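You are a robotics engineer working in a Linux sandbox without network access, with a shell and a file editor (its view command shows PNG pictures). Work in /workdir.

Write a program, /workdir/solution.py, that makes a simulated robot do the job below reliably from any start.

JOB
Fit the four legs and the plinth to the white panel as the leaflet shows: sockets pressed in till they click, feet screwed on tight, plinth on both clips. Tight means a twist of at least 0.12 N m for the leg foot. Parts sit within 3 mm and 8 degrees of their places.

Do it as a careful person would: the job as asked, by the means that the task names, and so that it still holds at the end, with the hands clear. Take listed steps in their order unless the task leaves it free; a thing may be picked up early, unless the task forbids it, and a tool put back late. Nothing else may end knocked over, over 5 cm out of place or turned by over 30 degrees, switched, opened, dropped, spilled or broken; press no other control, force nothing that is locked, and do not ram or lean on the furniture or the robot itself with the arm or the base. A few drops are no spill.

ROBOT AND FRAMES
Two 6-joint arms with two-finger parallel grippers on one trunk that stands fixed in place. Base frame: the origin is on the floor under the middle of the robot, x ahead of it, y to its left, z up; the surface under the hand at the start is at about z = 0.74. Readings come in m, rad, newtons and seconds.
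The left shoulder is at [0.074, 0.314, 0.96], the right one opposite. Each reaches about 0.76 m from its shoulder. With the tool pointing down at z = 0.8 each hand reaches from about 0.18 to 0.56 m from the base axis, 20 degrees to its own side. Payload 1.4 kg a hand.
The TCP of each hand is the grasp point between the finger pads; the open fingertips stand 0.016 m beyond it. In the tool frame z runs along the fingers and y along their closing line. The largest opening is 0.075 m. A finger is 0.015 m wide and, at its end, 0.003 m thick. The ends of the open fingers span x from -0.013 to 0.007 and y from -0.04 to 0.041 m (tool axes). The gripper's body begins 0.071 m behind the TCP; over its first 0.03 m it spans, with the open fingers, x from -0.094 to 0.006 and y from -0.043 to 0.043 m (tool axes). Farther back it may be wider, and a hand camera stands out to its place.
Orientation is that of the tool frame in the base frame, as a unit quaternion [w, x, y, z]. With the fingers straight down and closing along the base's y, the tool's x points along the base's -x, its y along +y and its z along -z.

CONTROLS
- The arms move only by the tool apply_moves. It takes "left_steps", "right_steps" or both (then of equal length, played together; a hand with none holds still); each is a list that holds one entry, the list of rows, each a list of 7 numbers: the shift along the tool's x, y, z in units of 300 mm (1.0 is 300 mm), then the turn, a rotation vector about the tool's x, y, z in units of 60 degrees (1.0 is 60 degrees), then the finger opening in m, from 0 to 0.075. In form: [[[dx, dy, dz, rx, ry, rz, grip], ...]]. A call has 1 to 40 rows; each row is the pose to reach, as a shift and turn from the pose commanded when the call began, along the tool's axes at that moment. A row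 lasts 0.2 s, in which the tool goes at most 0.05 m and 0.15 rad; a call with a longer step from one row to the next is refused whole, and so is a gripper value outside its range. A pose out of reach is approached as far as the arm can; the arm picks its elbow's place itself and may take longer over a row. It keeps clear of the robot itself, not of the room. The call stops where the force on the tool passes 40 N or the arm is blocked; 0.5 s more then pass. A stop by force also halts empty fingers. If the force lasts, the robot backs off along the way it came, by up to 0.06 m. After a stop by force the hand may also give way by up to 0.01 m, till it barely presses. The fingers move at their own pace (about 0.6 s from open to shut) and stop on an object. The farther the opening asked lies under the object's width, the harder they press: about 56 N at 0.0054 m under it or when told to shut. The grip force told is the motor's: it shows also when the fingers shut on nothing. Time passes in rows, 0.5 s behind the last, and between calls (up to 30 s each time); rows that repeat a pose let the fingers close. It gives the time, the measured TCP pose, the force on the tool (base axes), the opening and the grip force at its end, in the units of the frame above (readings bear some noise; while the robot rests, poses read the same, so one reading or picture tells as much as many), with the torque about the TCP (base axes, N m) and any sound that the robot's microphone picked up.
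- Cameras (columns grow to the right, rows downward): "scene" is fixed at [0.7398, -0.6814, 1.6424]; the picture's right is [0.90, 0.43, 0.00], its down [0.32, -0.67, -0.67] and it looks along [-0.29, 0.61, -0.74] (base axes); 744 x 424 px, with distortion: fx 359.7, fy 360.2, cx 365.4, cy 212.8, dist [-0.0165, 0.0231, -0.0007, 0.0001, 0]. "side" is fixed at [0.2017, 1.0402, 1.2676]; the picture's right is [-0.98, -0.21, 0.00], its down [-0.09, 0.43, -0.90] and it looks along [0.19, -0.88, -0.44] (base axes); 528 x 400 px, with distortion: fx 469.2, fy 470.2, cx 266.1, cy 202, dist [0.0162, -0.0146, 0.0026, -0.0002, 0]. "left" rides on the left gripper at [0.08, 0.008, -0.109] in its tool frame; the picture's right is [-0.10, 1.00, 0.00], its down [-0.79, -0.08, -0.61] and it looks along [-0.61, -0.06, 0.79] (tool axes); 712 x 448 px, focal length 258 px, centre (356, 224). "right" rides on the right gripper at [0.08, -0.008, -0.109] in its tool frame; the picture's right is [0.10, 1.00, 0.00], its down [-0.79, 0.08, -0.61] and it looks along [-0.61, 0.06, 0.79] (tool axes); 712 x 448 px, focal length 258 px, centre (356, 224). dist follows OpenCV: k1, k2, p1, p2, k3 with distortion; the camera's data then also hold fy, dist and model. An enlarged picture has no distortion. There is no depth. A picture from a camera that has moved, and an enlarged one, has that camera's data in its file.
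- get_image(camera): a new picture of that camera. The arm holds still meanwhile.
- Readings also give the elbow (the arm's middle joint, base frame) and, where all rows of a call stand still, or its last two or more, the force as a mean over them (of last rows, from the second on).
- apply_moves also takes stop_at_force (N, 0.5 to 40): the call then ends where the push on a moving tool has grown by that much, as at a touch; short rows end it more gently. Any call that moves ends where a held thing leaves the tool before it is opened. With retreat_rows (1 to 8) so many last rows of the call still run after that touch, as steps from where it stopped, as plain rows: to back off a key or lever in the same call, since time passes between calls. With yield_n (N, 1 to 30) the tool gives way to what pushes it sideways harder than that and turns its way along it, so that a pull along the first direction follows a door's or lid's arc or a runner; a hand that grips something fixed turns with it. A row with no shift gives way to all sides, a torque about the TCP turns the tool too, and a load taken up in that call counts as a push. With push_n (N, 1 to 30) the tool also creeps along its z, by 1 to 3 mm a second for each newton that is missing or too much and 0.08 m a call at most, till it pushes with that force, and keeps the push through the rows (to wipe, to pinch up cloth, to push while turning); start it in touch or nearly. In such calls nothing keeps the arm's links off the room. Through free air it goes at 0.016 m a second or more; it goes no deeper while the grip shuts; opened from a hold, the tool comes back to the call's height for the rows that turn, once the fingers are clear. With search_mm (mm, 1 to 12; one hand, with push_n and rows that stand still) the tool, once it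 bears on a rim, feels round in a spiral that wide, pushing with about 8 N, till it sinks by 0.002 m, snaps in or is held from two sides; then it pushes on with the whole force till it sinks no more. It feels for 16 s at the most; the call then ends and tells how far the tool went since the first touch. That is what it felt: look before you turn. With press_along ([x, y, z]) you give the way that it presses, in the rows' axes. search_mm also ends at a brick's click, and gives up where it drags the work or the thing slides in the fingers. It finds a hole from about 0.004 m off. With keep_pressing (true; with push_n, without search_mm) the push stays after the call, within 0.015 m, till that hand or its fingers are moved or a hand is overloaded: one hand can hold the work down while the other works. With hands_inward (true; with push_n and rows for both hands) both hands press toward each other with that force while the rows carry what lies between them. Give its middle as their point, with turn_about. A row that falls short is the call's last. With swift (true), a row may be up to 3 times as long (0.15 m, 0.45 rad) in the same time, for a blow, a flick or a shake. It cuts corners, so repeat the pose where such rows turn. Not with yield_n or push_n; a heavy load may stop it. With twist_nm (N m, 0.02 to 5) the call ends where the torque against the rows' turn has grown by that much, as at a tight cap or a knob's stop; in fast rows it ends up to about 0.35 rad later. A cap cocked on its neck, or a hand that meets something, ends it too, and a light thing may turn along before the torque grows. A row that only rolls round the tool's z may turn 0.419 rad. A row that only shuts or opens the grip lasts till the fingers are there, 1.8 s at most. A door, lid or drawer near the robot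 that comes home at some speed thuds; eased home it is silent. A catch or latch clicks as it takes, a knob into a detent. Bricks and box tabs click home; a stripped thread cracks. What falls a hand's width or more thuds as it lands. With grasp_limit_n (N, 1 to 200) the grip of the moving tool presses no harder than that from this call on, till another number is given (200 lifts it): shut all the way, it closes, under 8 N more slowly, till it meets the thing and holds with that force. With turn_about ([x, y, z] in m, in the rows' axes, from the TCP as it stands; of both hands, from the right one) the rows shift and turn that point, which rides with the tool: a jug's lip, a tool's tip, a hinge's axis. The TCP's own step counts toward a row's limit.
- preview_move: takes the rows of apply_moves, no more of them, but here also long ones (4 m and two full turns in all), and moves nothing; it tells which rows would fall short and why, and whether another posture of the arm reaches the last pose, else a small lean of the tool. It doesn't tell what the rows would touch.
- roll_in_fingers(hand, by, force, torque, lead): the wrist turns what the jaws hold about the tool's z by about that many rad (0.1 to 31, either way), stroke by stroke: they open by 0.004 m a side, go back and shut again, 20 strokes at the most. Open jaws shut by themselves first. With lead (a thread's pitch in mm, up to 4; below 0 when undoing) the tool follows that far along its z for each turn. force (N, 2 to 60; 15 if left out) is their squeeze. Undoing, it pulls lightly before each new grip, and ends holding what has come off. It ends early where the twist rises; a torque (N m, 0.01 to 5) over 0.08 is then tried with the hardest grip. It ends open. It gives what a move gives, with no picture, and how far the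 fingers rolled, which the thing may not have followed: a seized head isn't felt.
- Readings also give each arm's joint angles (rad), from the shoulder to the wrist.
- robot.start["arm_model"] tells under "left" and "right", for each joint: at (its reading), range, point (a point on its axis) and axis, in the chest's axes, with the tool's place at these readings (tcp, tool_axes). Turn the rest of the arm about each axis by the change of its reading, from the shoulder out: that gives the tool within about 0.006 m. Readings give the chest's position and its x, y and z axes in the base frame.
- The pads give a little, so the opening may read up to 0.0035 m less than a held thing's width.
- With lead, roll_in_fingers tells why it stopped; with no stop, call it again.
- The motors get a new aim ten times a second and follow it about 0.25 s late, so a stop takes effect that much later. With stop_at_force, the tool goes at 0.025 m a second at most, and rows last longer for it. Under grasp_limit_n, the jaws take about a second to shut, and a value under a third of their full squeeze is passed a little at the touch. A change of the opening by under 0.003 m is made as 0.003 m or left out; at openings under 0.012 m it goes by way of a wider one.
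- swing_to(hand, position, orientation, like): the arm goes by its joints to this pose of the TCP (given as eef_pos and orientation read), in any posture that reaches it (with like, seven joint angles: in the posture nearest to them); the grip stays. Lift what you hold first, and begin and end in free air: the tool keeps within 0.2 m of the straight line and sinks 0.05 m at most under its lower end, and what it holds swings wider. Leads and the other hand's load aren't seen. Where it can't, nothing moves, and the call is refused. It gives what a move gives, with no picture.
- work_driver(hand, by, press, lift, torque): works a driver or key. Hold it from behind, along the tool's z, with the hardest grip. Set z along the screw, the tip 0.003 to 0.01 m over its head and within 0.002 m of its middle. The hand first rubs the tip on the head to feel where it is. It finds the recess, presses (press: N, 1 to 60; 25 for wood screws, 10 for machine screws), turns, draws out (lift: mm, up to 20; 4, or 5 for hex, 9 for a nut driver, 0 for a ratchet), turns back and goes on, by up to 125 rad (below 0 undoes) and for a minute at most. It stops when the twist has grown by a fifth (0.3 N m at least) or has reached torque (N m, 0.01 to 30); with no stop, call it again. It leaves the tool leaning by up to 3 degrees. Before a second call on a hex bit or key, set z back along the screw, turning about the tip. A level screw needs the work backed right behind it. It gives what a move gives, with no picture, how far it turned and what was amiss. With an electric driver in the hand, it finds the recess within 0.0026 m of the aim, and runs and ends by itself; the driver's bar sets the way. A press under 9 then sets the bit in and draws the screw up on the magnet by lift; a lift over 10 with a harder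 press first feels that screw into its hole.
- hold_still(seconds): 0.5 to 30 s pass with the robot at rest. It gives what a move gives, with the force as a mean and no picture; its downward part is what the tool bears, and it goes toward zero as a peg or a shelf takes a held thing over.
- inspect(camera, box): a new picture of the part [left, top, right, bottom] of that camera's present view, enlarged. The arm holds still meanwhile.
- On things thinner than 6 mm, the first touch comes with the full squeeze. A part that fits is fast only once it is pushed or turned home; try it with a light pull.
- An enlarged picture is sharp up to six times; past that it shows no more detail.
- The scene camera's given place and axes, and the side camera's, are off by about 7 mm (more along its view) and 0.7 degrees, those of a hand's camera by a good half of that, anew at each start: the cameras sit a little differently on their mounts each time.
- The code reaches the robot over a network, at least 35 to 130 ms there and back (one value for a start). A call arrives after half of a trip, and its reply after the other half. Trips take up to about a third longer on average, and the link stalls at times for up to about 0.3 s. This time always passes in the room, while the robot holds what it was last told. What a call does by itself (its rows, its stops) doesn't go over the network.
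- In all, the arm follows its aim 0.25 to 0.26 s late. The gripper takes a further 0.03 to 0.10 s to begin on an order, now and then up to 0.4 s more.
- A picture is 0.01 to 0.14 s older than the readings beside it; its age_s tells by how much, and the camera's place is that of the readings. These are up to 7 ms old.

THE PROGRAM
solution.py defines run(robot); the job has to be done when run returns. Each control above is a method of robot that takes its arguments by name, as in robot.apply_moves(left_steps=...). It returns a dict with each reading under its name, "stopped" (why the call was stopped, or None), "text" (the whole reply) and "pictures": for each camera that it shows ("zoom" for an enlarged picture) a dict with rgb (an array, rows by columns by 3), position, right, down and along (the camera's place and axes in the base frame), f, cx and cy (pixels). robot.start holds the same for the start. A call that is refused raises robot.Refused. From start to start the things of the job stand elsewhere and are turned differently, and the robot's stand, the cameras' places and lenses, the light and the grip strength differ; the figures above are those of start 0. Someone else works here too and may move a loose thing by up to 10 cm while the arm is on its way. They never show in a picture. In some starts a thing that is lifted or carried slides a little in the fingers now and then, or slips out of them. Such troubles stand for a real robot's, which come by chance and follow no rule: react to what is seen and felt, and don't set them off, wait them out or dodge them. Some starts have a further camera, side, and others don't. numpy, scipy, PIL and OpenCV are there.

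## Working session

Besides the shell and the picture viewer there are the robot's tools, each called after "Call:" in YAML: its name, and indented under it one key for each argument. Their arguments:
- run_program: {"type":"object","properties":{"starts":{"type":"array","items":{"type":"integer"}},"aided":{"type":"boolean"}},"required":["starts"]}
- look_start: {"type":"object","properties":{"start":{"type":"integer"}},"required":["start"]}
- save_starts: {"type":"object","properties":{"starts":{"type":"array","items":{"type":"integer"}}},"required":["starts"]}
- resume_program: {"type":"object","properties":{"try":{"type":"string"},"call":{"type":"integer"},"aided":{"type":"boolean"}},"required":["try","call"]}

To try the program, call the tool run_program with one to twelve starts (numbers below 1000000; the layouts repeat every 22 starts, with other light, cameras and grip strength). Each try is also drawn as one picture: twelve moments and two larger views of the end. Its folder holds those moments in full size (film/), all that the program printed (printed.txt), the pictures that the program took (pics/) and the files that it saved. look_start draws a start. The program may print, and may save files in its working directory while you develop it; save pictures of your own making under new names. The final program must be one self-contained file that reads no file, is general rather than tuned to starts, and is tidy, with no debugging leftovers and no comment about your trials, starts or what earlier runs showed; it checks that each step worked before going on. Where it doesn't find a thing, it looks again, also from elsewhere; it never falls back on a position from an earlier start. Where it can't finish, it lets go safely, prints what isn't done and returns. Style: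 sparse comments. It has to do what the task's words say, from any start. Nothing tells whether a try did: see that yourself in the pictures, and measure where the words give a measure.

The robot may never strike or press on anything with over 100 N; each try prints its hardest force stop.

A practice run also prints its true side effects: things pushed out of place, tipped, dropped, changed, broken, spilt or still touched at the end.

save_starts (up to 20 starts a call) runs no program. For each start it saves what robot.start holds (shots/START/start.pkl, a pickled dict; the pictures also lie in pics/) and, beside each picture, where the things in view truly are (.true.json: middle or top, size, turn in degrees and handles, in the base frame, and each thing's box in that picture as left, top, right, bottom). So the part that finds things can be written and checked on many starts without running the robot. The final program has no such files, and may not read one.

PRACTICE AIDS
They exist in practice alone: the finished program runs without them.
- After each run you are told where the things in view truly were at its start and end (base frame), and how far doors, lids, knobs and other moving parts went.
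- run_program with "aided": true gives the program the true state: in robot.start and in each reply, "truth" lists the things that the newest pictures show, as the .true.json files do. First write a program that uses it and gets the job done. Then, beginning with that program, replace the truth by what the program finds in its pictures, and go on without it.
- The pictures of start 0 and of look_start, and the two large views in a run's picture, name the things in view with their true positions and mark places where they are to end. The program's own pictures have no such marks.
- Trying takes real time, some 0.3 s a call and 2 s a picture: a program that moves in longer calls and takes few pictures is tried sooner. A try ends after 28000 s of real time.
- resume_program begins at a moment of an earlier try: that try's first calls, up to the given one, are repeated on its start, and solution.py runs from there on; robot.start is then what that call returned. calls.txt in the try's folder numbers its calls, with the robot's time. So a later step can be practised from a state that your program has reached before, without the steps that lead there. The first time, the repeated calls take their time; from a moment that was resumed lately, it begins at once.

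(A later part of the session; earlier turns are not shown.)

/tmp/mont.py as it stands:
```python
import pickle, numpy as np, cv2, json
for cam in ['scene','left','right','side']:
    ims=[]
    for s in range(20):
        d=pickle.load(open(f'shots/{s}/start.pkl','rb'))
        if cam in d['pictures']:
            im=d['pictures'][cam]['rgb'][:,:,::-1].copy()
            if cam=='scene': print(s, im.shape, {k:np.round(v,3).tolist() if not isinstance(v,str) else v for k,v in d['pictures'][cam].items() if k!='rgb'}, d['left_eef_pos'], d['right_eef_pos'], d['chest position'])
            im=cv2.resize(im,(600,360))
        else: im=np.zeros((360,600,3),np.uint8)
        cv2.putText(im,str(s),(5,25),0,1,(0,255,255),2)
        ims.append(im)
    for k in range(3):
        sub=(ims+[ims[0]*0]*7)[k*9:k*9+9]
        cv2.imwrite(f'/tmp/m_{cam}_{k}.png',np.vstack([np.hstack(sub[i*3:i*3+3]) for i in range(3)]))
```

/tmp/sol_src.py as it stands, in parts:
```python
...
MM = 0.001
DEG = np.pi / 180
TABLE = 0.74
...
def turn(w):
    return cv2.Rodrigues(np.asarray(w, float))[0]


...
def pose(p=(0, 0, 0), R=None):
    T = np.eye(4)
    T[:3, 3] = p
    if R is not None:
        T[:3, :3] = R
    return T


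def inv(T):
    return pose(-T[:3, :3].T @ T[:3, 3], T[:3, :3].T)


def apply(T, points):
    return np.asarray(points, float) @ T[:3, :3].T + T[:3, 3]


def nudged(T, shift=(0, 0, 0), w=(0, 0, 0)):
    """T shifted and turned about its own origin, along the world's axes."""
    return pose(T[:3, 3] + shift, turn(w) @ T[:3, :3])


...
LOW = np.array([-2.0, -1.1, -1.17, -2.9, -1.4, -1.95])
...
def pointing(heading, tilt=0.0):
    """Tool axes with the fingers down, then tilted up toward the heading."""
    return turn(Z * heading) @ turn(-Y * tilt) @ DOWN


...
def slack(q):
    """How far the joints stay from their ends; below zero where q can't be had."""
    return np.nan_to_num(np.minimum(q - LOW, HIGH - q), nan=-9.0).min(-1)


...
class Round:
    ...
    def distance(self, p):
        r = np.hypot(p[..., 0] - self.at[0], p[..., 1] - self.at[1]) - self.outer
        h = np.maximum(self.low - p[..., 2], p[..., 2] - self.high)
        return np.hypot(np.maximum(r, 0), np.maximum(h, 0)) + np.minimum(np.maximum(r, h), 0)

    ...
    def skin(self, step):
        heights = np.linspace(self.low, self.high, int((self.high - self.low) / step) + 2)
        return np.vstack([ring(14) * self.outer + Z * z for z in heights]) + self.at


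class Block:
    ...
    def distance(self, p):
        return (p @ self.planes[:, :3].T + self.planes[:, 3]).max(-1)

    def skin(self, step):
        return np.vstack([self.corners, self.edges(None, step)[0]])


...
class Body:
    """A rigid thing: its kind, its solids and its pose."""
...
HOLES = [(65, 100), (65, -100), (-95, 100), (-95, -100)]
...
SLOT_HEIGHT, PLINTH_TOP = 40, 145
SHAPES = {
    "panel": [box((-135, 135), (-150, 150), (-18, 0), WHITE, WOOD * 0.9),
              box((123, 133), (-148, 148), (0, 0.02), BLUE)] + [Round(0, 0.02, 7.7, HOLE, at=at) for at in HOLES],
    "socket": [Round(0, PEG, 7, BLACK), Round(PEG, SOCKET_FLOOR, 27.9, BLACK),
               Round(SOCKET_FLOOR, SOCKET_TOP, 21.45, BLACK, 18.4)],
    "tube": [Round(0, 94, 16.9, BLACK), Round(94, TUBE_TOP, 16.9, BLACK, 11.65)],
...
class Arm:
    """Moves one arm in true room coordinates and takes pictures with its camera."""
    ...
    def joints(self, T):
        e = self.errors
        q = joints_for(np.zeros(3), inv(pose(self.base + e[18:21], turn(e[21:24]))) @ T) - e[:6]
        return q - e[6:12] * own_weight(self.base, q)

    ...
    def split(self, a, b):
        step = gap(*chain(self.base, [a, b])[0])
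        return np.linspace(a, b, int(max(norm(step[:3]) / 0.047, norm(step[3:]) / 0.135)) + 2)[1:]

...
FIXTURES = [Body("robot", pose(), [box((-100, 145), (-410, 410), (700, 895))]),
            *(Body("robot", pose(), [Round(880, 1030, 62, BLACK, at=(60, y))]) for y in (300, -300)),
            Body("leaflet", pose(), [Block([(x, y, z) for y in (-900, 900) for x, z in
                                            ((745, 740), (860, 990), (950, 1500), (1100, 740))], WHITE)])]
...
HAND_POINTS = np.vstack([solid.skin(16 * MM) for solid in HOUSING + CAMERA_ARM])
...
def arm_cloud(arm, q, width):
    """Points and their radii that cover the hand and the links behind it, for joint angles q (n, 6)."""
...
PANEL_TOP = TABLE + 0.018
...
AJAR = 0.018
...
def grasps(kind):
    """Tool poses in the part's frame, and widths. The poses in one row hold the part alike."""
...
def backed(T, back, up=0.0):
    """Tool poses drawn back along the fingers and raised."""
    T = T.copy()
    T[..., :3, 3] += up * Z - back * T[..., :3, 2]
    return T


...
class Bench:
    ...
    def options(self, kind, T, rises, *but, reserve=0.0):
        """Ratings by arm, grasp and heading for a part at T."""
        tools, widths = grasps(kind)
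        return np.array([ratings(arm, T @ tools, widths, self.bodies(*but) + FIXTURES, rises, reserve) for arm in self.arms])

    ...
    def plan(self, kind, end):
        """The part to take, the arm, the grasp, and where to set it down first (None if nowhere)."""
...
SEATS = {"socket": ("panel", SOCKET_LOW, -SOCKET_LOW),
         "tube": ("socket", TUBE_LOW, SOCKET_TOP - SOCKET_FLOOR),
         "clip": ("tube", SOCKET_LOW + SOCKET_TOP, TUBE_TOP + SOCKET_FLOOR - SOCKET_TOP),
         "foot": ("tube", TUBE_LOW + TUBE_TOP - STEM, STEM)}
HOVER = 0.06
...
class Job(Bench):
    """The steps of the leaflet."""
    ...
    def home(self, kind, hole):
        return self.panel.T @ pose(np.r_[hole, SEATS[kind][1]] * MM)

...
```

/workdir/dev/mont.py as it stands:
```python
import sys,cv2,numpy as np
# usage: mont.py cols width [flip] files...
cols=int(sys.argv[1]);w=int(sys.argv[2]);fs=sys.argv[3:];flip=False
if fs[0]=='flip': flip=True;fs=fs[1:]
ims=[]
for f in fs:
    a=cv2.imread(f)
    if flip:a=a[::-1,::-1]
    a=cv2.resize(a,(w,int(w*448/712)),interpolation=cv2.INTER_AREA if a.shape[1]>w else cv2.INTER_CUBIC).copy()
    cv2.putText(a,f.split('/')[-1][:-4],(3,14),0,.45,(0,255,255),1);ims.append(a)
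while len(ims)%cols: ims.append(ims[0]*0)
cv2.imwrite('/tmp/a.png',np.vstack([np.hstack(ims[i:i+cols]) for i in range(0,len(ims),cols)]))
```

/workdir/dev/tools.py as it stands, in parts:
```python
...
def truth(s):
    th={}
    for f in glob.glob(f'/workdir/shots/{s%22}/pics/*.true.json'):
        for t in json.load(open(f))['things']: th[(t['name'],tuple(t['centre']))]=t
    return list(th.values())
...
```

View /tmp/a.png

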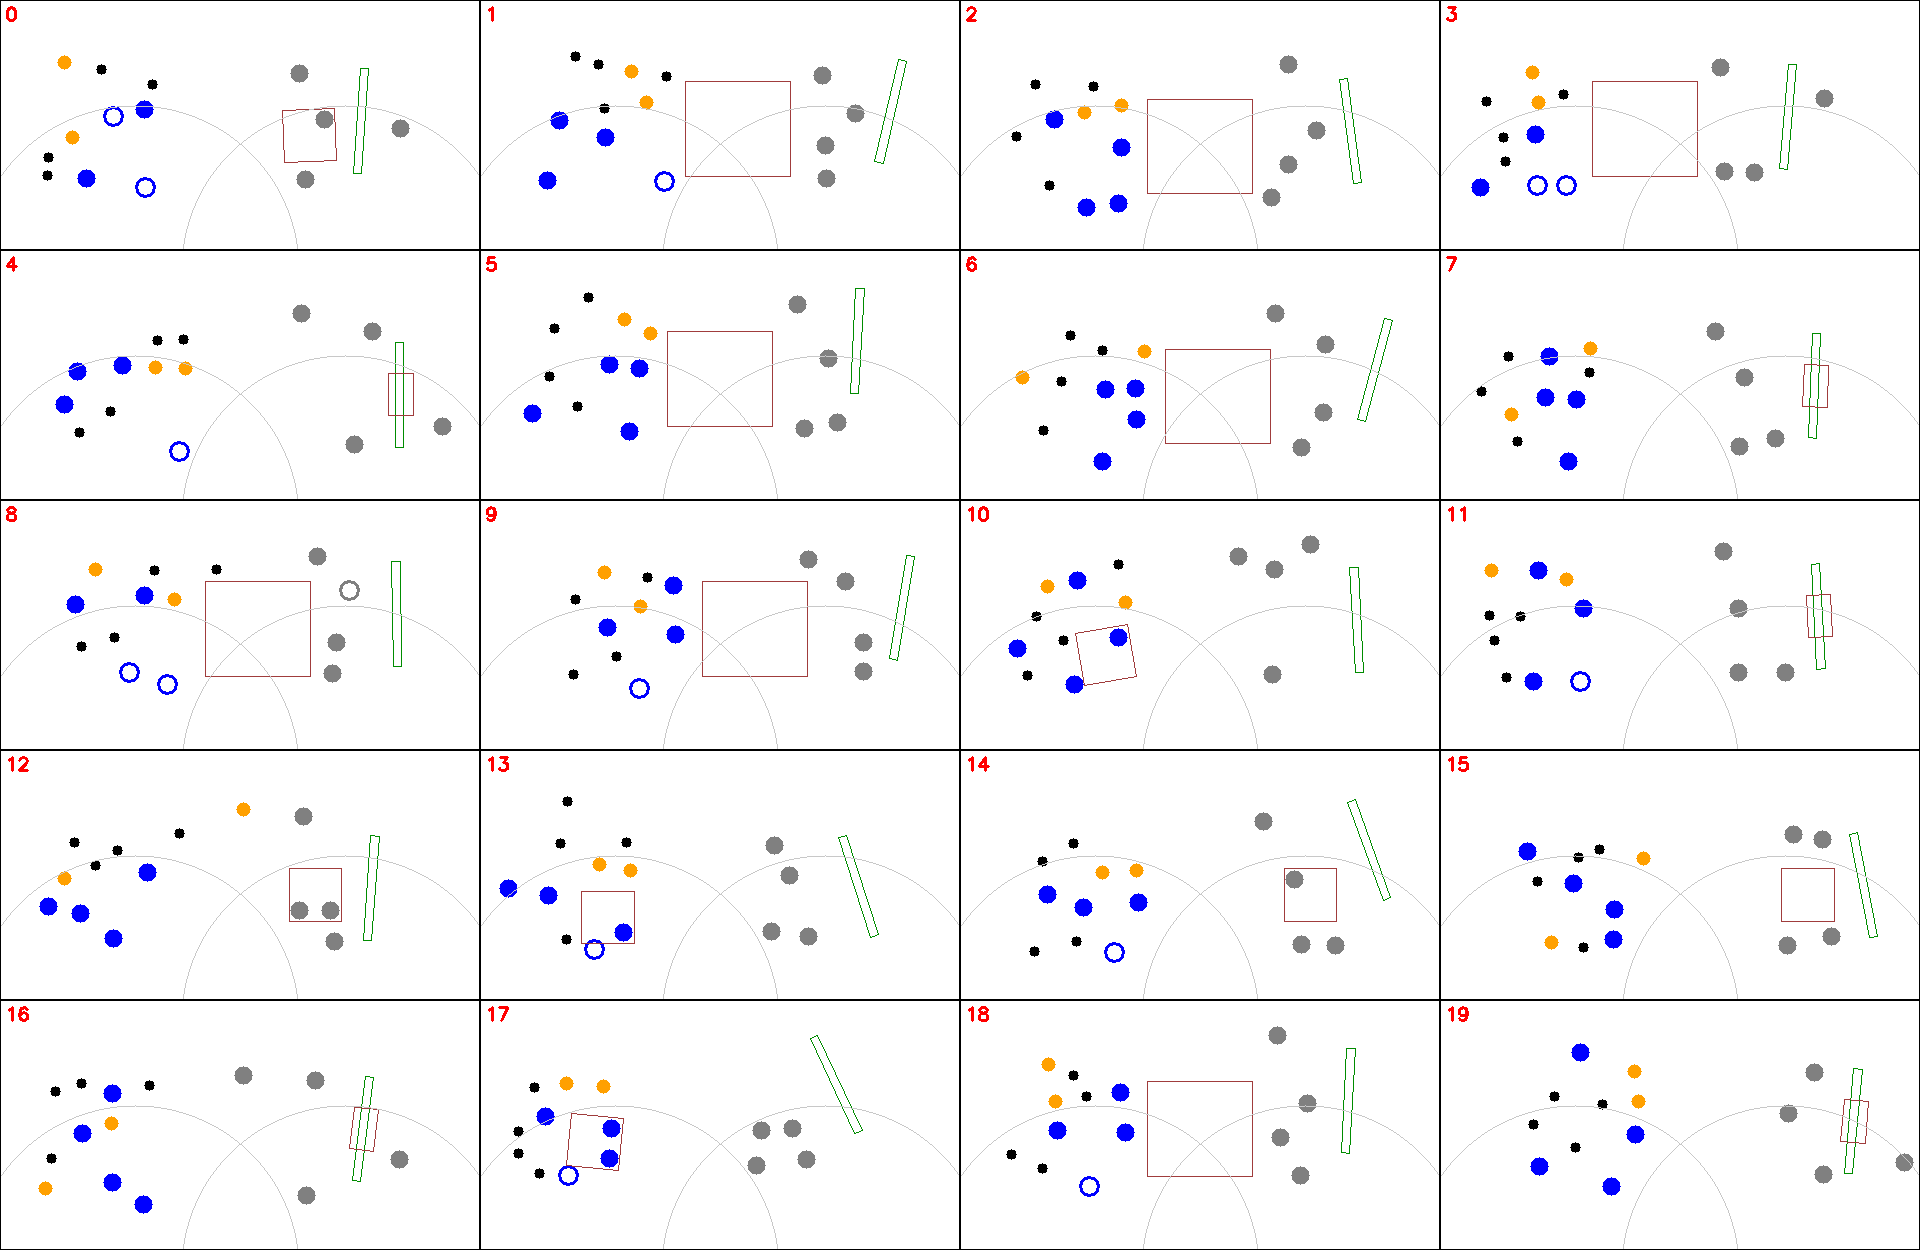

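```bash
cd /workdir/dev; cat > x24.py <<'E'
from tools import *
class Rb: pass
r=Rb();r.start=pickle.load(open('../shots/2/start.pkl','rb'));A=[Arm(r,'left'),Arm(r,'right')]
arm=A[1]
pts=np.vstack([s.skin(4*MM) for s in SHAPES['plinth']])
def tool(tilt,off,depth=13): return pose(np.array([8,off,PLINTH_TOP-depth])*MM,pointing(90*DEG,tilt*DEG))@pose(np.array([2,0,-4])*MM)
G=[(t,o) for t in (15,25,30,35,40,45,50,55,60) for o in (0,-10,-20,-30,-45)]
ok=[]
for t,o in G:
    c=Body('plinth',pose()).distance(apply(tool(t,o),HAND_POINTS)).min()
    if c>0.003: ok.append((t,o))
print(ok)
def sl(T,ways):
    q=arm.joints(np.array([nudged(T,w) for w in ways]));return min(slack(q).min(),9),np.nan_to_num(q[:,2],nan=-9).min()-LOW[2]
for px in (.41,.43,.46):
  for py in (-.1,-.05,0,.05,.1):
    P=pose([px+.1006,py,PANEL_TOP]);out=[]
    for t,o in ok:
        s,e=sl(P@tool(t,o),[(0,0,0),(0,0,.035),(.02,0,.035),(.02,0,.06)])
        if s>0.03: out.append('%d/%d:%.2f'%(t,o,s))
    print(px,py,' '.join([x for x in out if x.split('/')[1].startswith(('0','-20','-30'))]))
for s in range(20):
    t=[t for t in truth(s) if t['name']=='plinth board'][0]
    T=pose([*t['centre'][:2],TABLE+.008],turn(Z*(t['yaw']+90)*DEG))@pose(-8*MM*X);out=[]
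    for ti,o in ok:
        s_,e=sl(T@tool(ti,o),[(0,0,0),(0,0,.05)])
        if s_>.03 and o in (0,-30): out.append('%d/%d'%(ti,o))
    print(s,' '.join(out))
E
python3 x24.py
```

```text
[(15, 0), (15, -10), (15, -20), (15, -30), (15, -45), (25, 0), (25, -10), (25, -20), (25, -30), (25, -45), (30, 0), (30, -10), (30, -20), (30, -30), (30, -45), (35, 0), (35, -10), (35, -20), (35, -30), (35, -45), (40, -10), (40, -20), (40, -30), (40, -45), (45, -10), (45, -20), (45, -30), (45, -45), (50, -30), (50, -45), (55, -30), (55, -45), (60, -30), (60, -45)]
0.41 -0.1 45/-20:0.08 45/-30:0.06 50/-30:0.12 55/-30:0.17 60/-30:0.21
0.41 -0.05 45/-20:0.15 45/-30:0.14 50/-30:0.23 55/-30:0.32 60/-30:0.38
0.41 0 45/-20:0.03 45/-30:0.11 50/-30:0.30 55/-30:0.43 60/-30:0.42
0.41 0.05 50/-30:0.08 55/-30:0.34 60/-30:0.47
0.41 0.1 60/-30:0.33
0.43 -0.1 60/-30:0.08
0.43 -0.05 55/-30:0.18 60/-30:0.29
0.43 0 55/-30:0.15 60/-30:0.35
0.43 0.05 60/-30:0.23
0.43 0.1 
0.46 -0.1 
0.46 -0.05 
0.46 0 
0.46 0.05 
0.46 0.1 
0 15/0 15/-30 25/0 25/-30 30/0 30/-30 35/0 35/-30 40/-30 45/-30 50/-30 55/-30 60/-30
1 15/0 15/-30 25/0 25/-30 30/0 30/-30 35/0 35/-30 40/-30 45/-30 50/-30 55/-30 60/-30
2 15/0 15/-30 25/0 25/-30 30/0 30/-30 35/0 35/-30 40/-30 45/-30 50/-30 55/-30 60/-30
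3 15/0 15/-30 25/0 25/-30 30/0 30/-30 35/0 35/-30 40/-30 45/-30 50/-30 55/-30 60/-30
4 15/0 15/-30 25/0 25/-30 30/0 30/-30 35/0 35/-30 40/-30 45/-30 50/-30 55/-30 60/-30
5 15/-30 25/0 25/-30 30/0 30/-30 35/0 35/-30 40/-30 45/-30 50/-30 55/-30 60/-30
6 15/0 15/-30 25/0 25/-30 30/0 30/-30 35/0 35/-30 40/-30 45/-30 50/-30 55/-30 60/-30
7 15/0 15/-30 25/0 25/-30 30/0 30/-30 35/0 35/-30 40/-30 45/-30 50/-30 55/-30 60/-30
8 15/0 15/-30 25/0 25/-30 30/0 30/-30 35/0 35/-30 40/-30 45/-30 50/-30 55/-30 60/-30
9 15/-30 25/0 25/-30 30/0 30/-30 35/0 35/-30 40/-30 45/-30 50/-30 55/-30 60/-30
10 15/0 15/-30 25/0 25/-30 30/0 30/-30 35/0 35/-30 40/-30 45/-30 50/-30 55/-30 60/-30
11 15/0 15/-30 25/0 25/-30 30/0 30/-30 35/0 35/-30 40/-30 45/-30 50/-30 55/-30 60/-30
12 15/0 15/-30 25/0 25/-30 30/0 30/-30 35/0 35/-30 40/-30 45/-30 50/-30 55/-30 60/-30
13 15/0 15/-30 25/0 25/-30 30/0 30/-30 35/0 35/-30 40/-30 45/-30 50/-30 55/-30 60/-30
14 15/-30 25/0 25/-30 30/0 30/-30 35/0 35/-30 40/-30 45/-30 50/-30 55/-30 60/-30
15 15/0 15/-30 25/0 25/-30 30/0 30/-30 35/0 35/-30 40/-30 45/-30 50/-30 55/-30 60/-30
16 15/0 15/-30 25/0 25/-30 30/0 30/-30 35/0 35/-30 40/-30 45/-30 50/-30 55/-30 60/-30
17 25/0 25/-30 30/0 30/-30 35/0 35/-30 40/-30 45/-30 50/-30 55/-30 60/-30
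18 15/0 15/-30 25/0 25/-30 30/0 30/-30 35/0 35/-30 40/-30 45/-30 50/-30 55/-30 60/-30
19 15/0 15/-30 25/0 25/-30 30/0 30/-30 35/0 35/-30 40/-30 45/-30 50/-30 55/-30 60/-30
```

```bash
cd /workdir/dev; cat > x25.py <<'E'
exec(open('x24.py').read().split('for px in')[0].replace('print(ok)',''))
for px in (.39,.415,.46):
 for yaw in (0,-8,-15,-22):
  row=[]
  for py in (-.1,-.05,0,.05,.1):
    P=pose([px,py,PANEL_TOP],turn(Z*yaw*DEG))@pose(.1006*X);out=[]
    for t,o in ((35,0),(45,-15),(50,-25),(60,-30)):
        s,e=sl(P@tool(t,o),[(0,0,0),(0,0,.035),(.015,0,.035),(.015,0,.05)])
        out.append('%.2f'%s if s>0 else ' -- ')
    row.append(' '.join(out))
  print(px,'%3d'%yaw,' | '.join(row))
print(arm.joints(pose([.415,-.1,PANEL_TOP])@pose(.1006*X)@tool(60,-30)),arm.joints(pose([.415,.1,PANEL_TOP])@pose(.1006*X)@tool(60,-30)))
print(r.start['arm_model']['right'])
E
python3 x25.py | cut -c1-1200
```

```text
0.39   0 0.16 0.27 0.29 0.35 | 0.16 0.34 0.41 0.39 |  --  0.38 0.49 0.43 |  --  0.28 0.51 0.48 |  --   --  0.26 0.53
0.39  -8 0.32 0.46 0.51 0.39 | 0.34 0.54 0.61 0.44 | 0.31 0.59 0.66 0.50 |  --  0.60 0.71 0.56 |  --  0.37 0.63 0.62
0.39 -15 0.43 0.61 0.61 0.43 | 0.46 0.69 0.66 0.50 | 0.45 0.73 0.72 0.57 | 0.36 0.75 0.78 0.64 |  --  0.63 0.84 0.72
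0.39 -22 0.54 0.74 0.66 0.49 | 0.57 0.80 0.72 0.57 | 0.57 0.86 0.79 0.65 | 0.53 0.87 0.86 0.74 | 0.26 0.81 0.92 0.82
0.415   0  --  0.14 0.18 0.25 |  --  0.20 0.29 0.38 |  --  0.13 0.35 0.42 |  --   --  0.15 0.47 |  --   --   --  0.38
0.415  -8 0.20 0.37 0.43 0.39 | 0.20 0.45 0.54 0.43 |  --  0.48 0.62 0.49 |  --  0.34 0.58 0.55 |  --   --  0.37 0.61
0.415 -15 0.34 0.54 0.60 0.43 | 0.36 0.61 0.65 0.49 | 0.32 0.65 0.71 0.56 |  --  0.61 0.76 0.63 |  --  0.39 0.65 0.70
0.415 -22 0.46 0.68 0.65 0.49 | 0.49 0.75 0.71 0.56 | 0.47 0.79 0.78 0.64 | 0.30 0.80 0.84 0.72 |  --  0.63 0.85 0.80
0.46   0  --   --   --   --  |  --   --   --   --  |  --   --   --   --  |  --   --   --   --  |  --   --   --   -- 
0.46  -8  --  0.01 0.20 0.39 |  --   --  0.25 0.42 |  --   --  0.13 0.47 |  --   --   --  0.45 |  --   --   --  0.26
0.46 -15  --  0.36 0.47 0.43 |  --  0.41 0.56 0.48 |  --  0.28 0.53 0.54 |  --   --  0.39 0.61 |  --   --  0.08 0.62
0.46 -22 0.26 0.55 0.65 0.49 | 0.14 0.61 0.70 0.55 |  --  0.57 0.76 0.62 |  --  0.41 0.67 0.70 |  --  0.04 0.49 0.77
[ 0.0936  0.7969 -0.3167 -0.6406  1.0397  1.3852] [ 0.4837  0.9207 -0.4783 -1.1204  0.8737  0.7608]
{'at': [0.59289, 0.36111, 0.0, 1.47201, 1.29381, 1.57586, 0.5901], 'range': [[-2.58309, 3.01942], [-1.53589, 2.05949], [0.0, 0.0], [0.03491, 3.05433], [-1.53589, 1.53589], [0.03491, 3.10669], [-2.05949, 2.05949]], 'point': [[0.06, -0.3, -0.0409], [0.0766, -0.2888, 0.0], [0.0766, -0.2888, 0.0], [0.1539, -0.2367, 0.247], [0.3631, -0.0958, 0.2414], [0.3967, -0.0731, 0.168], [0.3645, -0.0951, 0.1321]], 'axis': [[0.0, 0.0, 1.0], [-0.5587, 0.8294, 0.0], [0.0, 0.0, 0.0], [-0.5587, 0.8294, 0.0], [-0.5587, 0.8294, 0.0], [-0.8293, -0.5587, -0.0147], [0.015, 0.004, -0.9999]], 'slides': [False, False, False, False, False, False, False], 'tcp': [0.3225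, -0.0947, 0.0005], 'tool_axes': [[-0.9999, -0.0026, -0.015], [-0.0027, 1.0, 0.004], [0.015, 0.004, -0.9999]]}
```

```bash
cd /workdir/dev; cat > x26.py <<'E'
from tools import *
class Rb: pass
r=Rb();r.start=pickle.load(open('../shots/2/start.pkl','rb'));r.Refused=Exception
def log(*a):pass
for px,yaw in ((.46,0),(.41,0),(.42,-15)):
 for py in (-.1,0,.1):
  B=Job(r);P=B.panel=Body('panel',pose([px,py,PANEL_TOP],turn(Z*yaw*DEG)));B.things=[P];out=[]
  for kind in ('socket','tube','clip','foot'):
    s=kind[:4]+':'
    for hole in HOLES[:2 if kind=='clip' else 4]:
        slide=SEATS[kind][2]*MM
        end=B.options(kind,B.home(kind,hole),(slide/2,slide+.01,slide+HOVER),reserve=.3)
        if kind=='foot': end=ndimage.minimum_filter1d(end,5,mode='wrap')
        end=end.max(2);a,k=np.unravel_index(end.argmax(),end.shape);tl=np.arccos(-grasps(kind)[0][k,0,2,2])/DEG
        s+=' %s%.1f/%.0f'%('LR'[a],end.max(),tl)
        b=Body(kind,B.home(kind,hole));b.fitted=True;B.things.append(b)
    out.append(s)
  print(px,yaw,'%4.1f'%py,' | '.join(out))
E
python3 x26.py
```

```text
0.46 0 -0.1 sock: L3.0/25 R3.3/10 L3.3/0 R3.4/0 | tube: L2.9/30 R3.1/20 L3.2/15 R3.3/10 | clip: L2.2/35 R2.5/20 | foot: L2.5/40 R2.9/25 L2.9/20 R3.1/15
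0.46 0  0.0 sock: L3.2/15 R3.2/15 L3.4/0 R3.4/0 | tube: L3.0/25 R3.0/25 L3.3/10 R3.3/10 | clip: L2.2/35 R2.2/35 | foot: L2.7/30 R2.7/30 L3.1/15 R3.1/15
0.46 0  0.1 sock: L3.3/10 L3.0/25 L3.4/0 L3.3/0 | tube: L3.1/20 L2.9/30 L3.3/10 L3.2/15 | clip: L2.5/20 L2.2/35 | foot: L2.9/25 L2.5/40 L3.1/15 L2.9/20
0.41 0 -0.1 sock: L3.2/15 R3.3/0 L3.4/0 R3.4/0 | tube: R3.0/25 R3.2/15 L3.3/10 R3.3/0 | clip: L2.2/35 R2.5/20 | foot: L2.7/30 R3.0/20 R3.0/20 R3.1/15
0.41 0  0.0 sock: L3.3/10 R3.3/10 L3.4/0 R3.4/0 | tube: L3.1/15 R3.1/15 L3.3/10 R3.3/10 | clip: L2.6/20 R2.6/20 | foot: L2.8/25 R2.8/25 L3.1/15 R3.1/15
0.41 0  0.1 sock: L3.3/0 L3.2/15 L3.4/0 L3.4/0 | tube: L3.2/15 R3.0/25 L3.3/0 L3.3/10 | clip: L2.5/20 L2.2/35 | foot: L3.0/20 L2.7/30 L3.1/15 R3.0/20
0.42 -15 -0.1 sock: R3.1/20 R3.4/0 L3.4/0 R3.4/0 | tube: R3.0/25 R3.2/10 L3.2/10 R3.3/0 | clip: R2.2/35 R2.6/20 | foot: L2.7/35 R3.0/20 L3.0/20 R3.1/15
0.42 -15  0.0 sock: L3.3/10 R3.3/0 L3.4/0 R3.4/0 | tube: L3.1/20 R3.2/15 L3.3/10 R3.3/10 | clip: L2.1/35 R2.6/20 | foot: L2.8/30 R3.0/20 L3.1/15 R3.1/15
0.42 -15  0.1 sock: L3.3/10 R3.3/10 L3.4/0 R3.4/0 | tube: L3.1/20 R3.1/20 L3.3/10 L3.3/10 | clip: L2.4/20 R2.4/20 | foot: L2.9/25 R2.9/25 L3.1/15 L3.1/15
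```

```bash
cd /workdir/runs; grep -v '^trim\|#[0-9]* t' 025_start3/log.txt | cut -c1-150 | sed -n 1,48p; grep -h '^check' 02[45]_start*/log.txt 026*/log.txt; cat ../dev/e5.py | head -5; head -c 2500 029_start3/log.txt
```

```text
[('tube', 0.86), ('tube', 0.78), ('tube', 0.85), ('socket', 0.82), ('tube', 0.77), ('socket', 0.81), ('socket', 0.82), ('socket', 0.77), ('foot', 0.78
== checkpoint 74 surveyed
##### socket (65, -100)
plan socket value 3.61 left [0.293  0.5741 0.7596] lean 0 tilt 25 None
relook socket 0.81 182 [-1.4 -0.2  2.1  8.9  1.2 -0.2]
grasp miss [ 3.  -0.6  0.4 -6.5 -2.7 -6.9] width 0.0418 0.043000000000000003
hold 0.72 197 [ 3.1  0.6 -1.2 -2.9  2.1  0.2]
seat panel 1.00 200 [ 0.8  0.2  0.2 -0.5 -0.6 -0.4]
hold 0.70 187 [ 0.   0.  -0.  -0.4  0.2  0.2]
seat panel 1.00 167 [ 1.1  1.5  0.1 -1.4 -0.8  4.2]
  poke [ 2.2 -1.6 -0.3]
  drag [ 0.4 -2.9 -1.5] [-1.6  2.3  6.6]
  drag [ 0.9 -1.6 -1.2] [ 1.2 -1.   7. ]
  drag [-0.8 -0.9 -2. ] [ 3.3 -1.8  5.3]
  poke [ 5.1 -3.4  0. ]
  drag [ 3.3 -4.5 -0.2] [ 6.  -3.7  7.7]
  drag [ 3.5 -3.8 -0.3] [ 4.4 -2.6  6.5]
  drag [ 3.1 -3.3 -1.1] [-3.2  1.1  6.2]
  poke [ 1.8 -4.1 -0.2]
  drag [ 1.3 -3.6 -1. ] [-4.1  3.1  6.3]
  drag [ 1.8 -2.4 -1.2] [ 3.1 -1.6  7.1]
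  drag [ 1.3 -2.1 -1.6] [-1.3  1.3  6. ]
  poke [ 2.6 -0.2 -0.2]
  drag [ 2.   0.3 -0.9] [ 4.7 -2.9  7.2]
  drag [ 1.7  0.3 -1.2] [ 2.1 -2.   6.9]
  drag [ 1.   0.2 -1.4] [ 5.1 -3.2  6.2]
  poke [ 1.9 -0.5  0.2]
  drag [ 2.6  1.6 -0.3] [ 2.5 -2.4  4.8]
  drag [ 2.   2.4 -0.6] [-5.5  2.3  6.5]
  drag [ 1.6  2.4 -0.6] [ 3.1 -2.5  7.5]
  poke [ 3.2 -4.9 -0.1]
  drag [ 3.6 -3.  -1.1] [-0.4 -0.1  7.3]
  drag [ 3.8 -2.1 -1.3] [ 3.  -2.8  6.5]
  drag [ 3.1 -2.5 -1.5] [ 3.9 -2.9  7.6]
  poke [ 5.3 -0.7  0.1]
  drag [ 3.6 -2.2 -0.3] [ 5.5 -3.   5.5]
  drag [ 3.6 -1.9 -0.4] [ 5.9 -3.9  5. ]
  drag [ 3.4 -1.1 -0.9] [ 1.7 -0.3  6.8]
  poke [-1.5 -1.2 -1.6]
  drag [-1.1  1.2 -4.7] [-1.   1.3  6.2]
  press 4 [0.2 0.2 4.3] [-7.1  5.5  3.3]
  press 9 [-0.7  0.8  1.4] [ 3.1 -3.  11.4]
  press 14 [-1.3  1.2 -0.4] [ 2.1 -2.1 16.1]
  press 18 [-2.8  1.7 -2.5] [ 1.2 -1.  19.5]
  press 22 [-5.1  3.1 -8.8] [ 1.5 -1.5 23.6]
check socket 0.76 171 [ 0.4  0.7 -0.2 -2.5  2.   0. ]
== checkpoint 176 socket
##### socket (65, 100)
check socket 0.77 173 [-1.   1.4 -0.4 -4.9  7.7  0.1]
check socket 0.71 156 [ 1.   3.2 -1.3  4.6 12.3  0.3]
check socket 0.76 171 [ 0.4  0.7 -0.2 -2.5  2.   0. ]
check socket 0.68 149 [  0.6   1.8   0.1  -9.4 -31.8  -0.4]
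check socket 0.69 146 [  1.4   1.7  -0.1 -15.2 -11.   -0.3]
check socket 0.68 139 [ 0.3  1.6 -0.2  1.3  9.2  0.1]
check tube 0.78 125 [ 3.2  3.  -2.1  8.  12.8  1.2]
check tube 0.70 116 [ 1.8 -1.8 -0.7  0.6 -5.9  0.1]
check tube 0.76 133 [ 0.9  4.6 -1.5 25.  21.   2.3]
check socket 0.74 165 [-1.1  1.9 -0.7  0.5 -1.5 -0. ]
check socket 0.70 156 [ -0.2   0.1  -0.8 -11.5  -2.1   0. ]
check socket 0.74 167 [ 3.3  1.6 -0.7 -0.3  0.8  0. ]
check tube 0.75 123 [ 1.2 -1.1 -1.5  4.8  7.8 -0.2]
def run2(robot):
    B,x=restore(robot,'020_start8',82);arm=B.arms[0];p=arm.held
    mouth=x['pn']@pose(np.array([-95,100,0])*MM);tip=arm.hold[:3,3];target=mouth[:3,3]
    R=turn(onto((arm.T@arm.hold)[:3,2],Z))@(arm.T@arm.hold)[:3,:3]
    at=lambda d,w=np.zeros(3):pose(target+d,turn(w)@R)@inv(arm.hold)
F 8 pressed [-0.5885  2.3737  8.4877] [ 0.4 -1.3  9.5] [0.1, 0.02, 0.01]
turned [1.9792 0.5048 8.7458] [-4.9  1.8  7.6] [0.05, -0.08, 0.13] 0.0511 lag [ 1.5933 53.1834 21.3587 42.1848  8.4427 -7.5811]
   T turned leg foot [0.366, 0.002, 0.898] y-161 t1 | leg socket [0.365, 0.0, 0.768] y-56 t1 | leg tube [0.366, 0.001, 0.825] y-100 t1
relaxed [ 1.3362 -1.7989 10.027 ]
back [ 2.5419  0.5592 10.024 ] 0.0511
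== checkpoint 386 stroke
F 8 pressed [1.0939 0.9704 8.0006] [-1.8  1.6  8.8] [-0.13, -0.02, 0.0]
turned [ 1.3693 -1.4593  7.3224] [-7.4  3.7  6.6] [-0.05, -0.03, 0.18] 0.0511 lag [  2.1571  46.3634  27.0907  41.2629  15.9509 -10.2963]
   T turned leg foot [0.366, -0.001, 0.897] y109 t0 | leg socket [0.365, 0.0, 0.768] y-56 t0 | leg tube [0.365, -0.001, 0.825] y-105 t0
relaxed [ 0.5794 -3.6234  8.8124]
back [2.2556 0.7617 9.2159] 0.0511
== checkpoint 395 stroke
F 12 pressed [-0.0648  0.7361  6.5777] [ 2.4 -3.1 14.8] [0.03, 0.04, 0.08]
turned [ 1.327  -0.3664  5.7291] [-4.7  3.  10.2] [-0.07, 0.0, 0.07] 0.0511 lag [ 0.4328 66.8502 41.3461 56.7744 29.163  -6.4698]
   T turned leg foot [0.366, -0.001, 0.896] y19 t0 | leg socket [0.365, 0.0, 0.768] y-56 t0 | leg tube [0.366, -0.001, 0.825] y-109 t0
relaxed [ 1.36   -2.8146  8.0246]
back [ 1.6633 -0.4973  8.1998] 0.0511
== checkpoint 404 stroke
F 12 pressed [0.2544 0.7337 5.8717] [ 0.3 -1.9 12.7] [0.01, -0.07, 0.06]
turned [ 0.4203 -0.3394  5.0195] [-4.7  2.6 11.2] [-0.02, -0.05, 0.13] 0.0511 lag [  2.9375  68.1399  39.9262  56.5022  25.9632 -11.3178]
   T turned leg foot [0.365, -0.001, 0.896] y-71 t0 | leg socket [0.365, 0.0, 0.768] y-57 t0 | leg tube [0.365, -0.001, 0.825] y-113 t0
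relaxed [-0.3354 -3.3046  7.5145]
back [ 1.9477 -0.587   7.31  ] 0.0511
== checkpoint 413 stroke
F 16 pressed [-0.1374  1.7422  3.8869] [ 0.5 -1.4 17.1] [0.07, -0.11, 0.06]
turned [0.333  0.2461 3.1171] [-3.   1.4 15.6] [-0.03, -0.02, 0.15] 0.0511 lag [  1.1064  85.5748  59.6699  68.3319  40.6753 -11.6694]
   T turned leg foot [0.366, 0.0, 0.895] y-161 t0 | leg socket [0.365, 0.0, 0.767] y-57 t0 | leg tube [0.366, -0.001, 0.825] y-117 t0
relaxed [ 0.1497 -3.6893  6.3083]
back [1.7582 0.0952 7.0208] 0.0511
== checkpoint 422 stroke
F 16 pressed [-0.2834  2.0728  3.8005] [ 1.  -2.3 17.4] [0.05, -0.07, 0.03]
turned [0.4348 0.8366 2.7156] [-3.6  2.9 14.7] [-0.04, -0.08, 0.1] 0.0511 lag [ 2.227  84.8698 60.2958 65.9969 36.6423 -7.426 ]
   T turned leg foot [0.366, -0.001, 0.894] y109 t0 | leg socket [0.365, 0.0, 0.767] y-57 t0 | leg tube
```

```bash
cd /workdir/runs; grep -l "robot's body" */log.txt; grep -B8 -A2 "robot's body" 025_start6/log.txt | cut -c1-400; tail -3 025_start6/calls.txt | cut -c1-300; ls 025_start6 | head -20; ls 025_start6/film
```

```text
014_start0/log.txt
025_start6/log.txt
  press 18 [-2.9  3.8 -3. ] [ 2.7 -4.8 19.4]
  #204 t263 apply_moves  heard: snap
  press 22 [-3.8  3.7 -7.5] [-1.3  2.9 23.1]
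check socket 0.74 167 [ 3.3  1.6 -0.7 -0.3  0.8  0. ]
== checkpoint 210 socket
##### socket (-95, 100)
plan socket value 3.83 left [0.2112 0.2766 0.7597] lean 1 tilt 0 None
relook socket 0.70 149 [-2.1  1.2  0.6 18.   0.  -0.5]
  #213 t275 apply_moves  left hand out of reach, approached as far as the arm can: row 4 (row 4: the arm would meet the robot's body; short by 0.005 m and 0.0 rad)
211 273.2 s apply_moves
212 273.2 s inspect
213 274.6 s apply_moves
calls.txt
film
film.png
log.txt
pics
printed.txt
solution.py
state_145.pkl
state_179.pkl
state_210.pkl
state_73.pkl
v001_relook.jpg
v002_hold.jpg
v003_seat.jpg
v004_hold.jpg
v005_seat.jpg
v006_check.jpg
v007_relook.jpg
v008_hold.jpg
v009_seat.jpg
00_0s.png
01_21s.png
02_41s.png
03_52s.png
04_72s.png
05_93s.png
06_129s.png
07_152s.png
08_179s.png
09_200s.png
10_235s.png
11_275s.png
```

```bash
cd /workdir/runs; grep "robot's body" 014_start0/log.txt | cut -c1-300| head -5; python3 ../dev/mont.py 2 744 025_start6/film/11_275s.png 025_start6/film/10_235s.png
```

```text
  #10 t15 apply_moves  left hand out of reach, approached as far as the arm can: row 8 (row 8: the arm would meet the robot's body; short by 0.009 m and 0.07 rad)
```

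View /tmp/a.png

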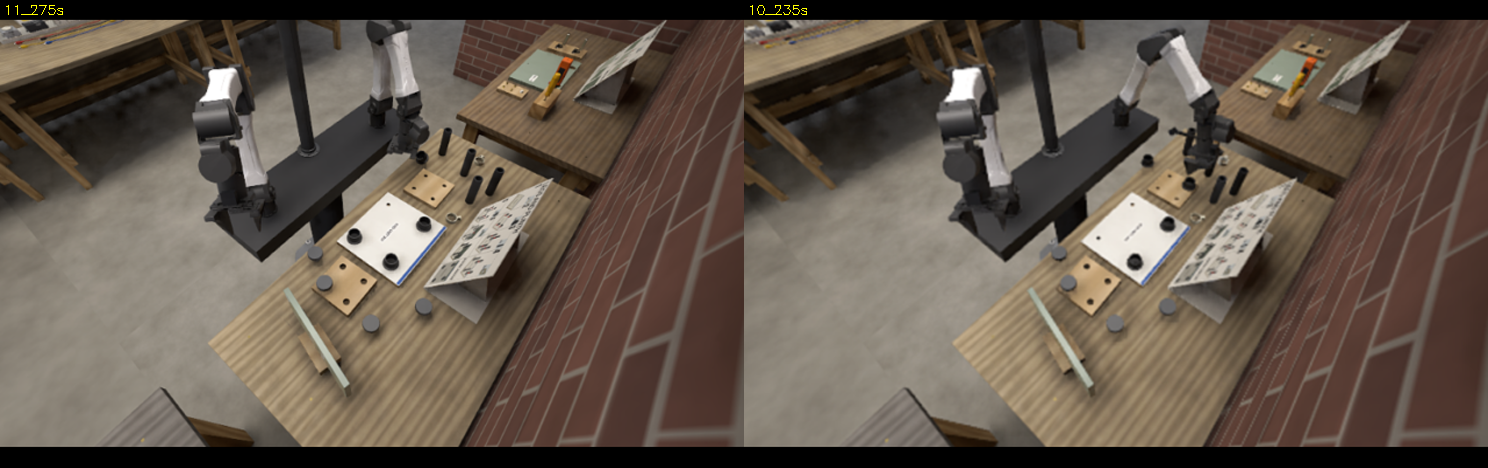

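```bash
cd /workdir/dev; cat > ld.py <<'E'
exec(open('/workdir/dev/tools.py').read())
def log(*a): print(*a)
def show(*a,**k): pass
class U(pickle.Unpickler):
    def persistent_load(s,i): return None if i[0]=='robot' else globals()[i[1]]
def state(run,n): return U(open(f'/workdir/runs/{run}/state_{n}.pkl','rb')).load()
def seen(path):
    v,b,o,extra=U(open('/workdir/runs/'+path,'rb')).load()
    v.rgb=cv2.imdecode(v.rgb,1);return v,[Body(*x) for x in b],[Body(*x) for x in o],extra
E
cat > x27.py <<'E'
exec(open('ld.py').read())
B,_=state('025_start6',210);hole=(-95,100);slide=.0095
end=B.options('socket',B.home('socket',hole),(slide/2,slide+.01,slide+HOVER),reserve=.3).max(2)
part,arm,tool,w,stop=B.plan('socket',end)
for back in (.03,.02,.01,0):
    T=backed(part.T@tool,back);q=arm.joints(T);P,r=arm_cloud(arm,q[None],w+AJAR)
    for f in FIXTURES[:2]:
        d=f.distance(P[0])-r;i=d.argmin();print(back,q.round(2),'%.1f'%(d[i]*1e3),P[0,i],r[i],apply(inv(T),P[0,i]))
E
python3 x27.py
```

```text
plan socket value 3.83 left [0.2112 0.2766 0.7597] lean 1 tilt 0 None
0.03 [-0.35 -0.07  1.09 -1.07 -0.01 -0.92] 11.9 [0.1569 0.3712 0.9063] 0.0 [ 0.104 -0.02  -0.103]
0.03 [-0.35 -0.07  1.09 -1.07 -0.01 -0.92] 47.5 [0.1656 0.2709 0.8835] 0.0 [ 0.007 -0.046 -0.079]
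0.02 [-0.35 -0.02  1.11 -1.13 -0.01 -0.92] 11.9 [0.1569 0.3711 0.8963] 0.0 [ 0.104 -0.02  -0.103]
0.02 [-0.35 -0.02  1.11 -1.13 -0.01 -0.92] 47.5 [0.1656 0.2709 0.8845] 0.0 [ 0.007 -0.046 -0.09 ]
0.01 [-0.35  0.02  1.13 -1.19 -0.01 -0.92] 11.8 [0.1568 0.371  0.8863] 0.0 [ 0.104 -0.02  -0.103]
0.01 [-0.35  0.02  1.13 -1.19 -0.01 -0.92] 47.2 [0.1854 0.2544 1.0833] 0.042 [-0.0173 -0.0348 -0.2987]
0 [-0.35  0.07  1.14 -1.25 -0.01 -0.92] 11.8 [0.1568 0.3708 0.8763] 0.0 [ 0.104 -0.02  -0.103]
0 [-0.35  0.07  1.14 -1.25 -0.01 -0.92] 46.3 [0.189  0.2529 1.0761] 0.042 [-0.0198 -0.0319 -0.3014]
```

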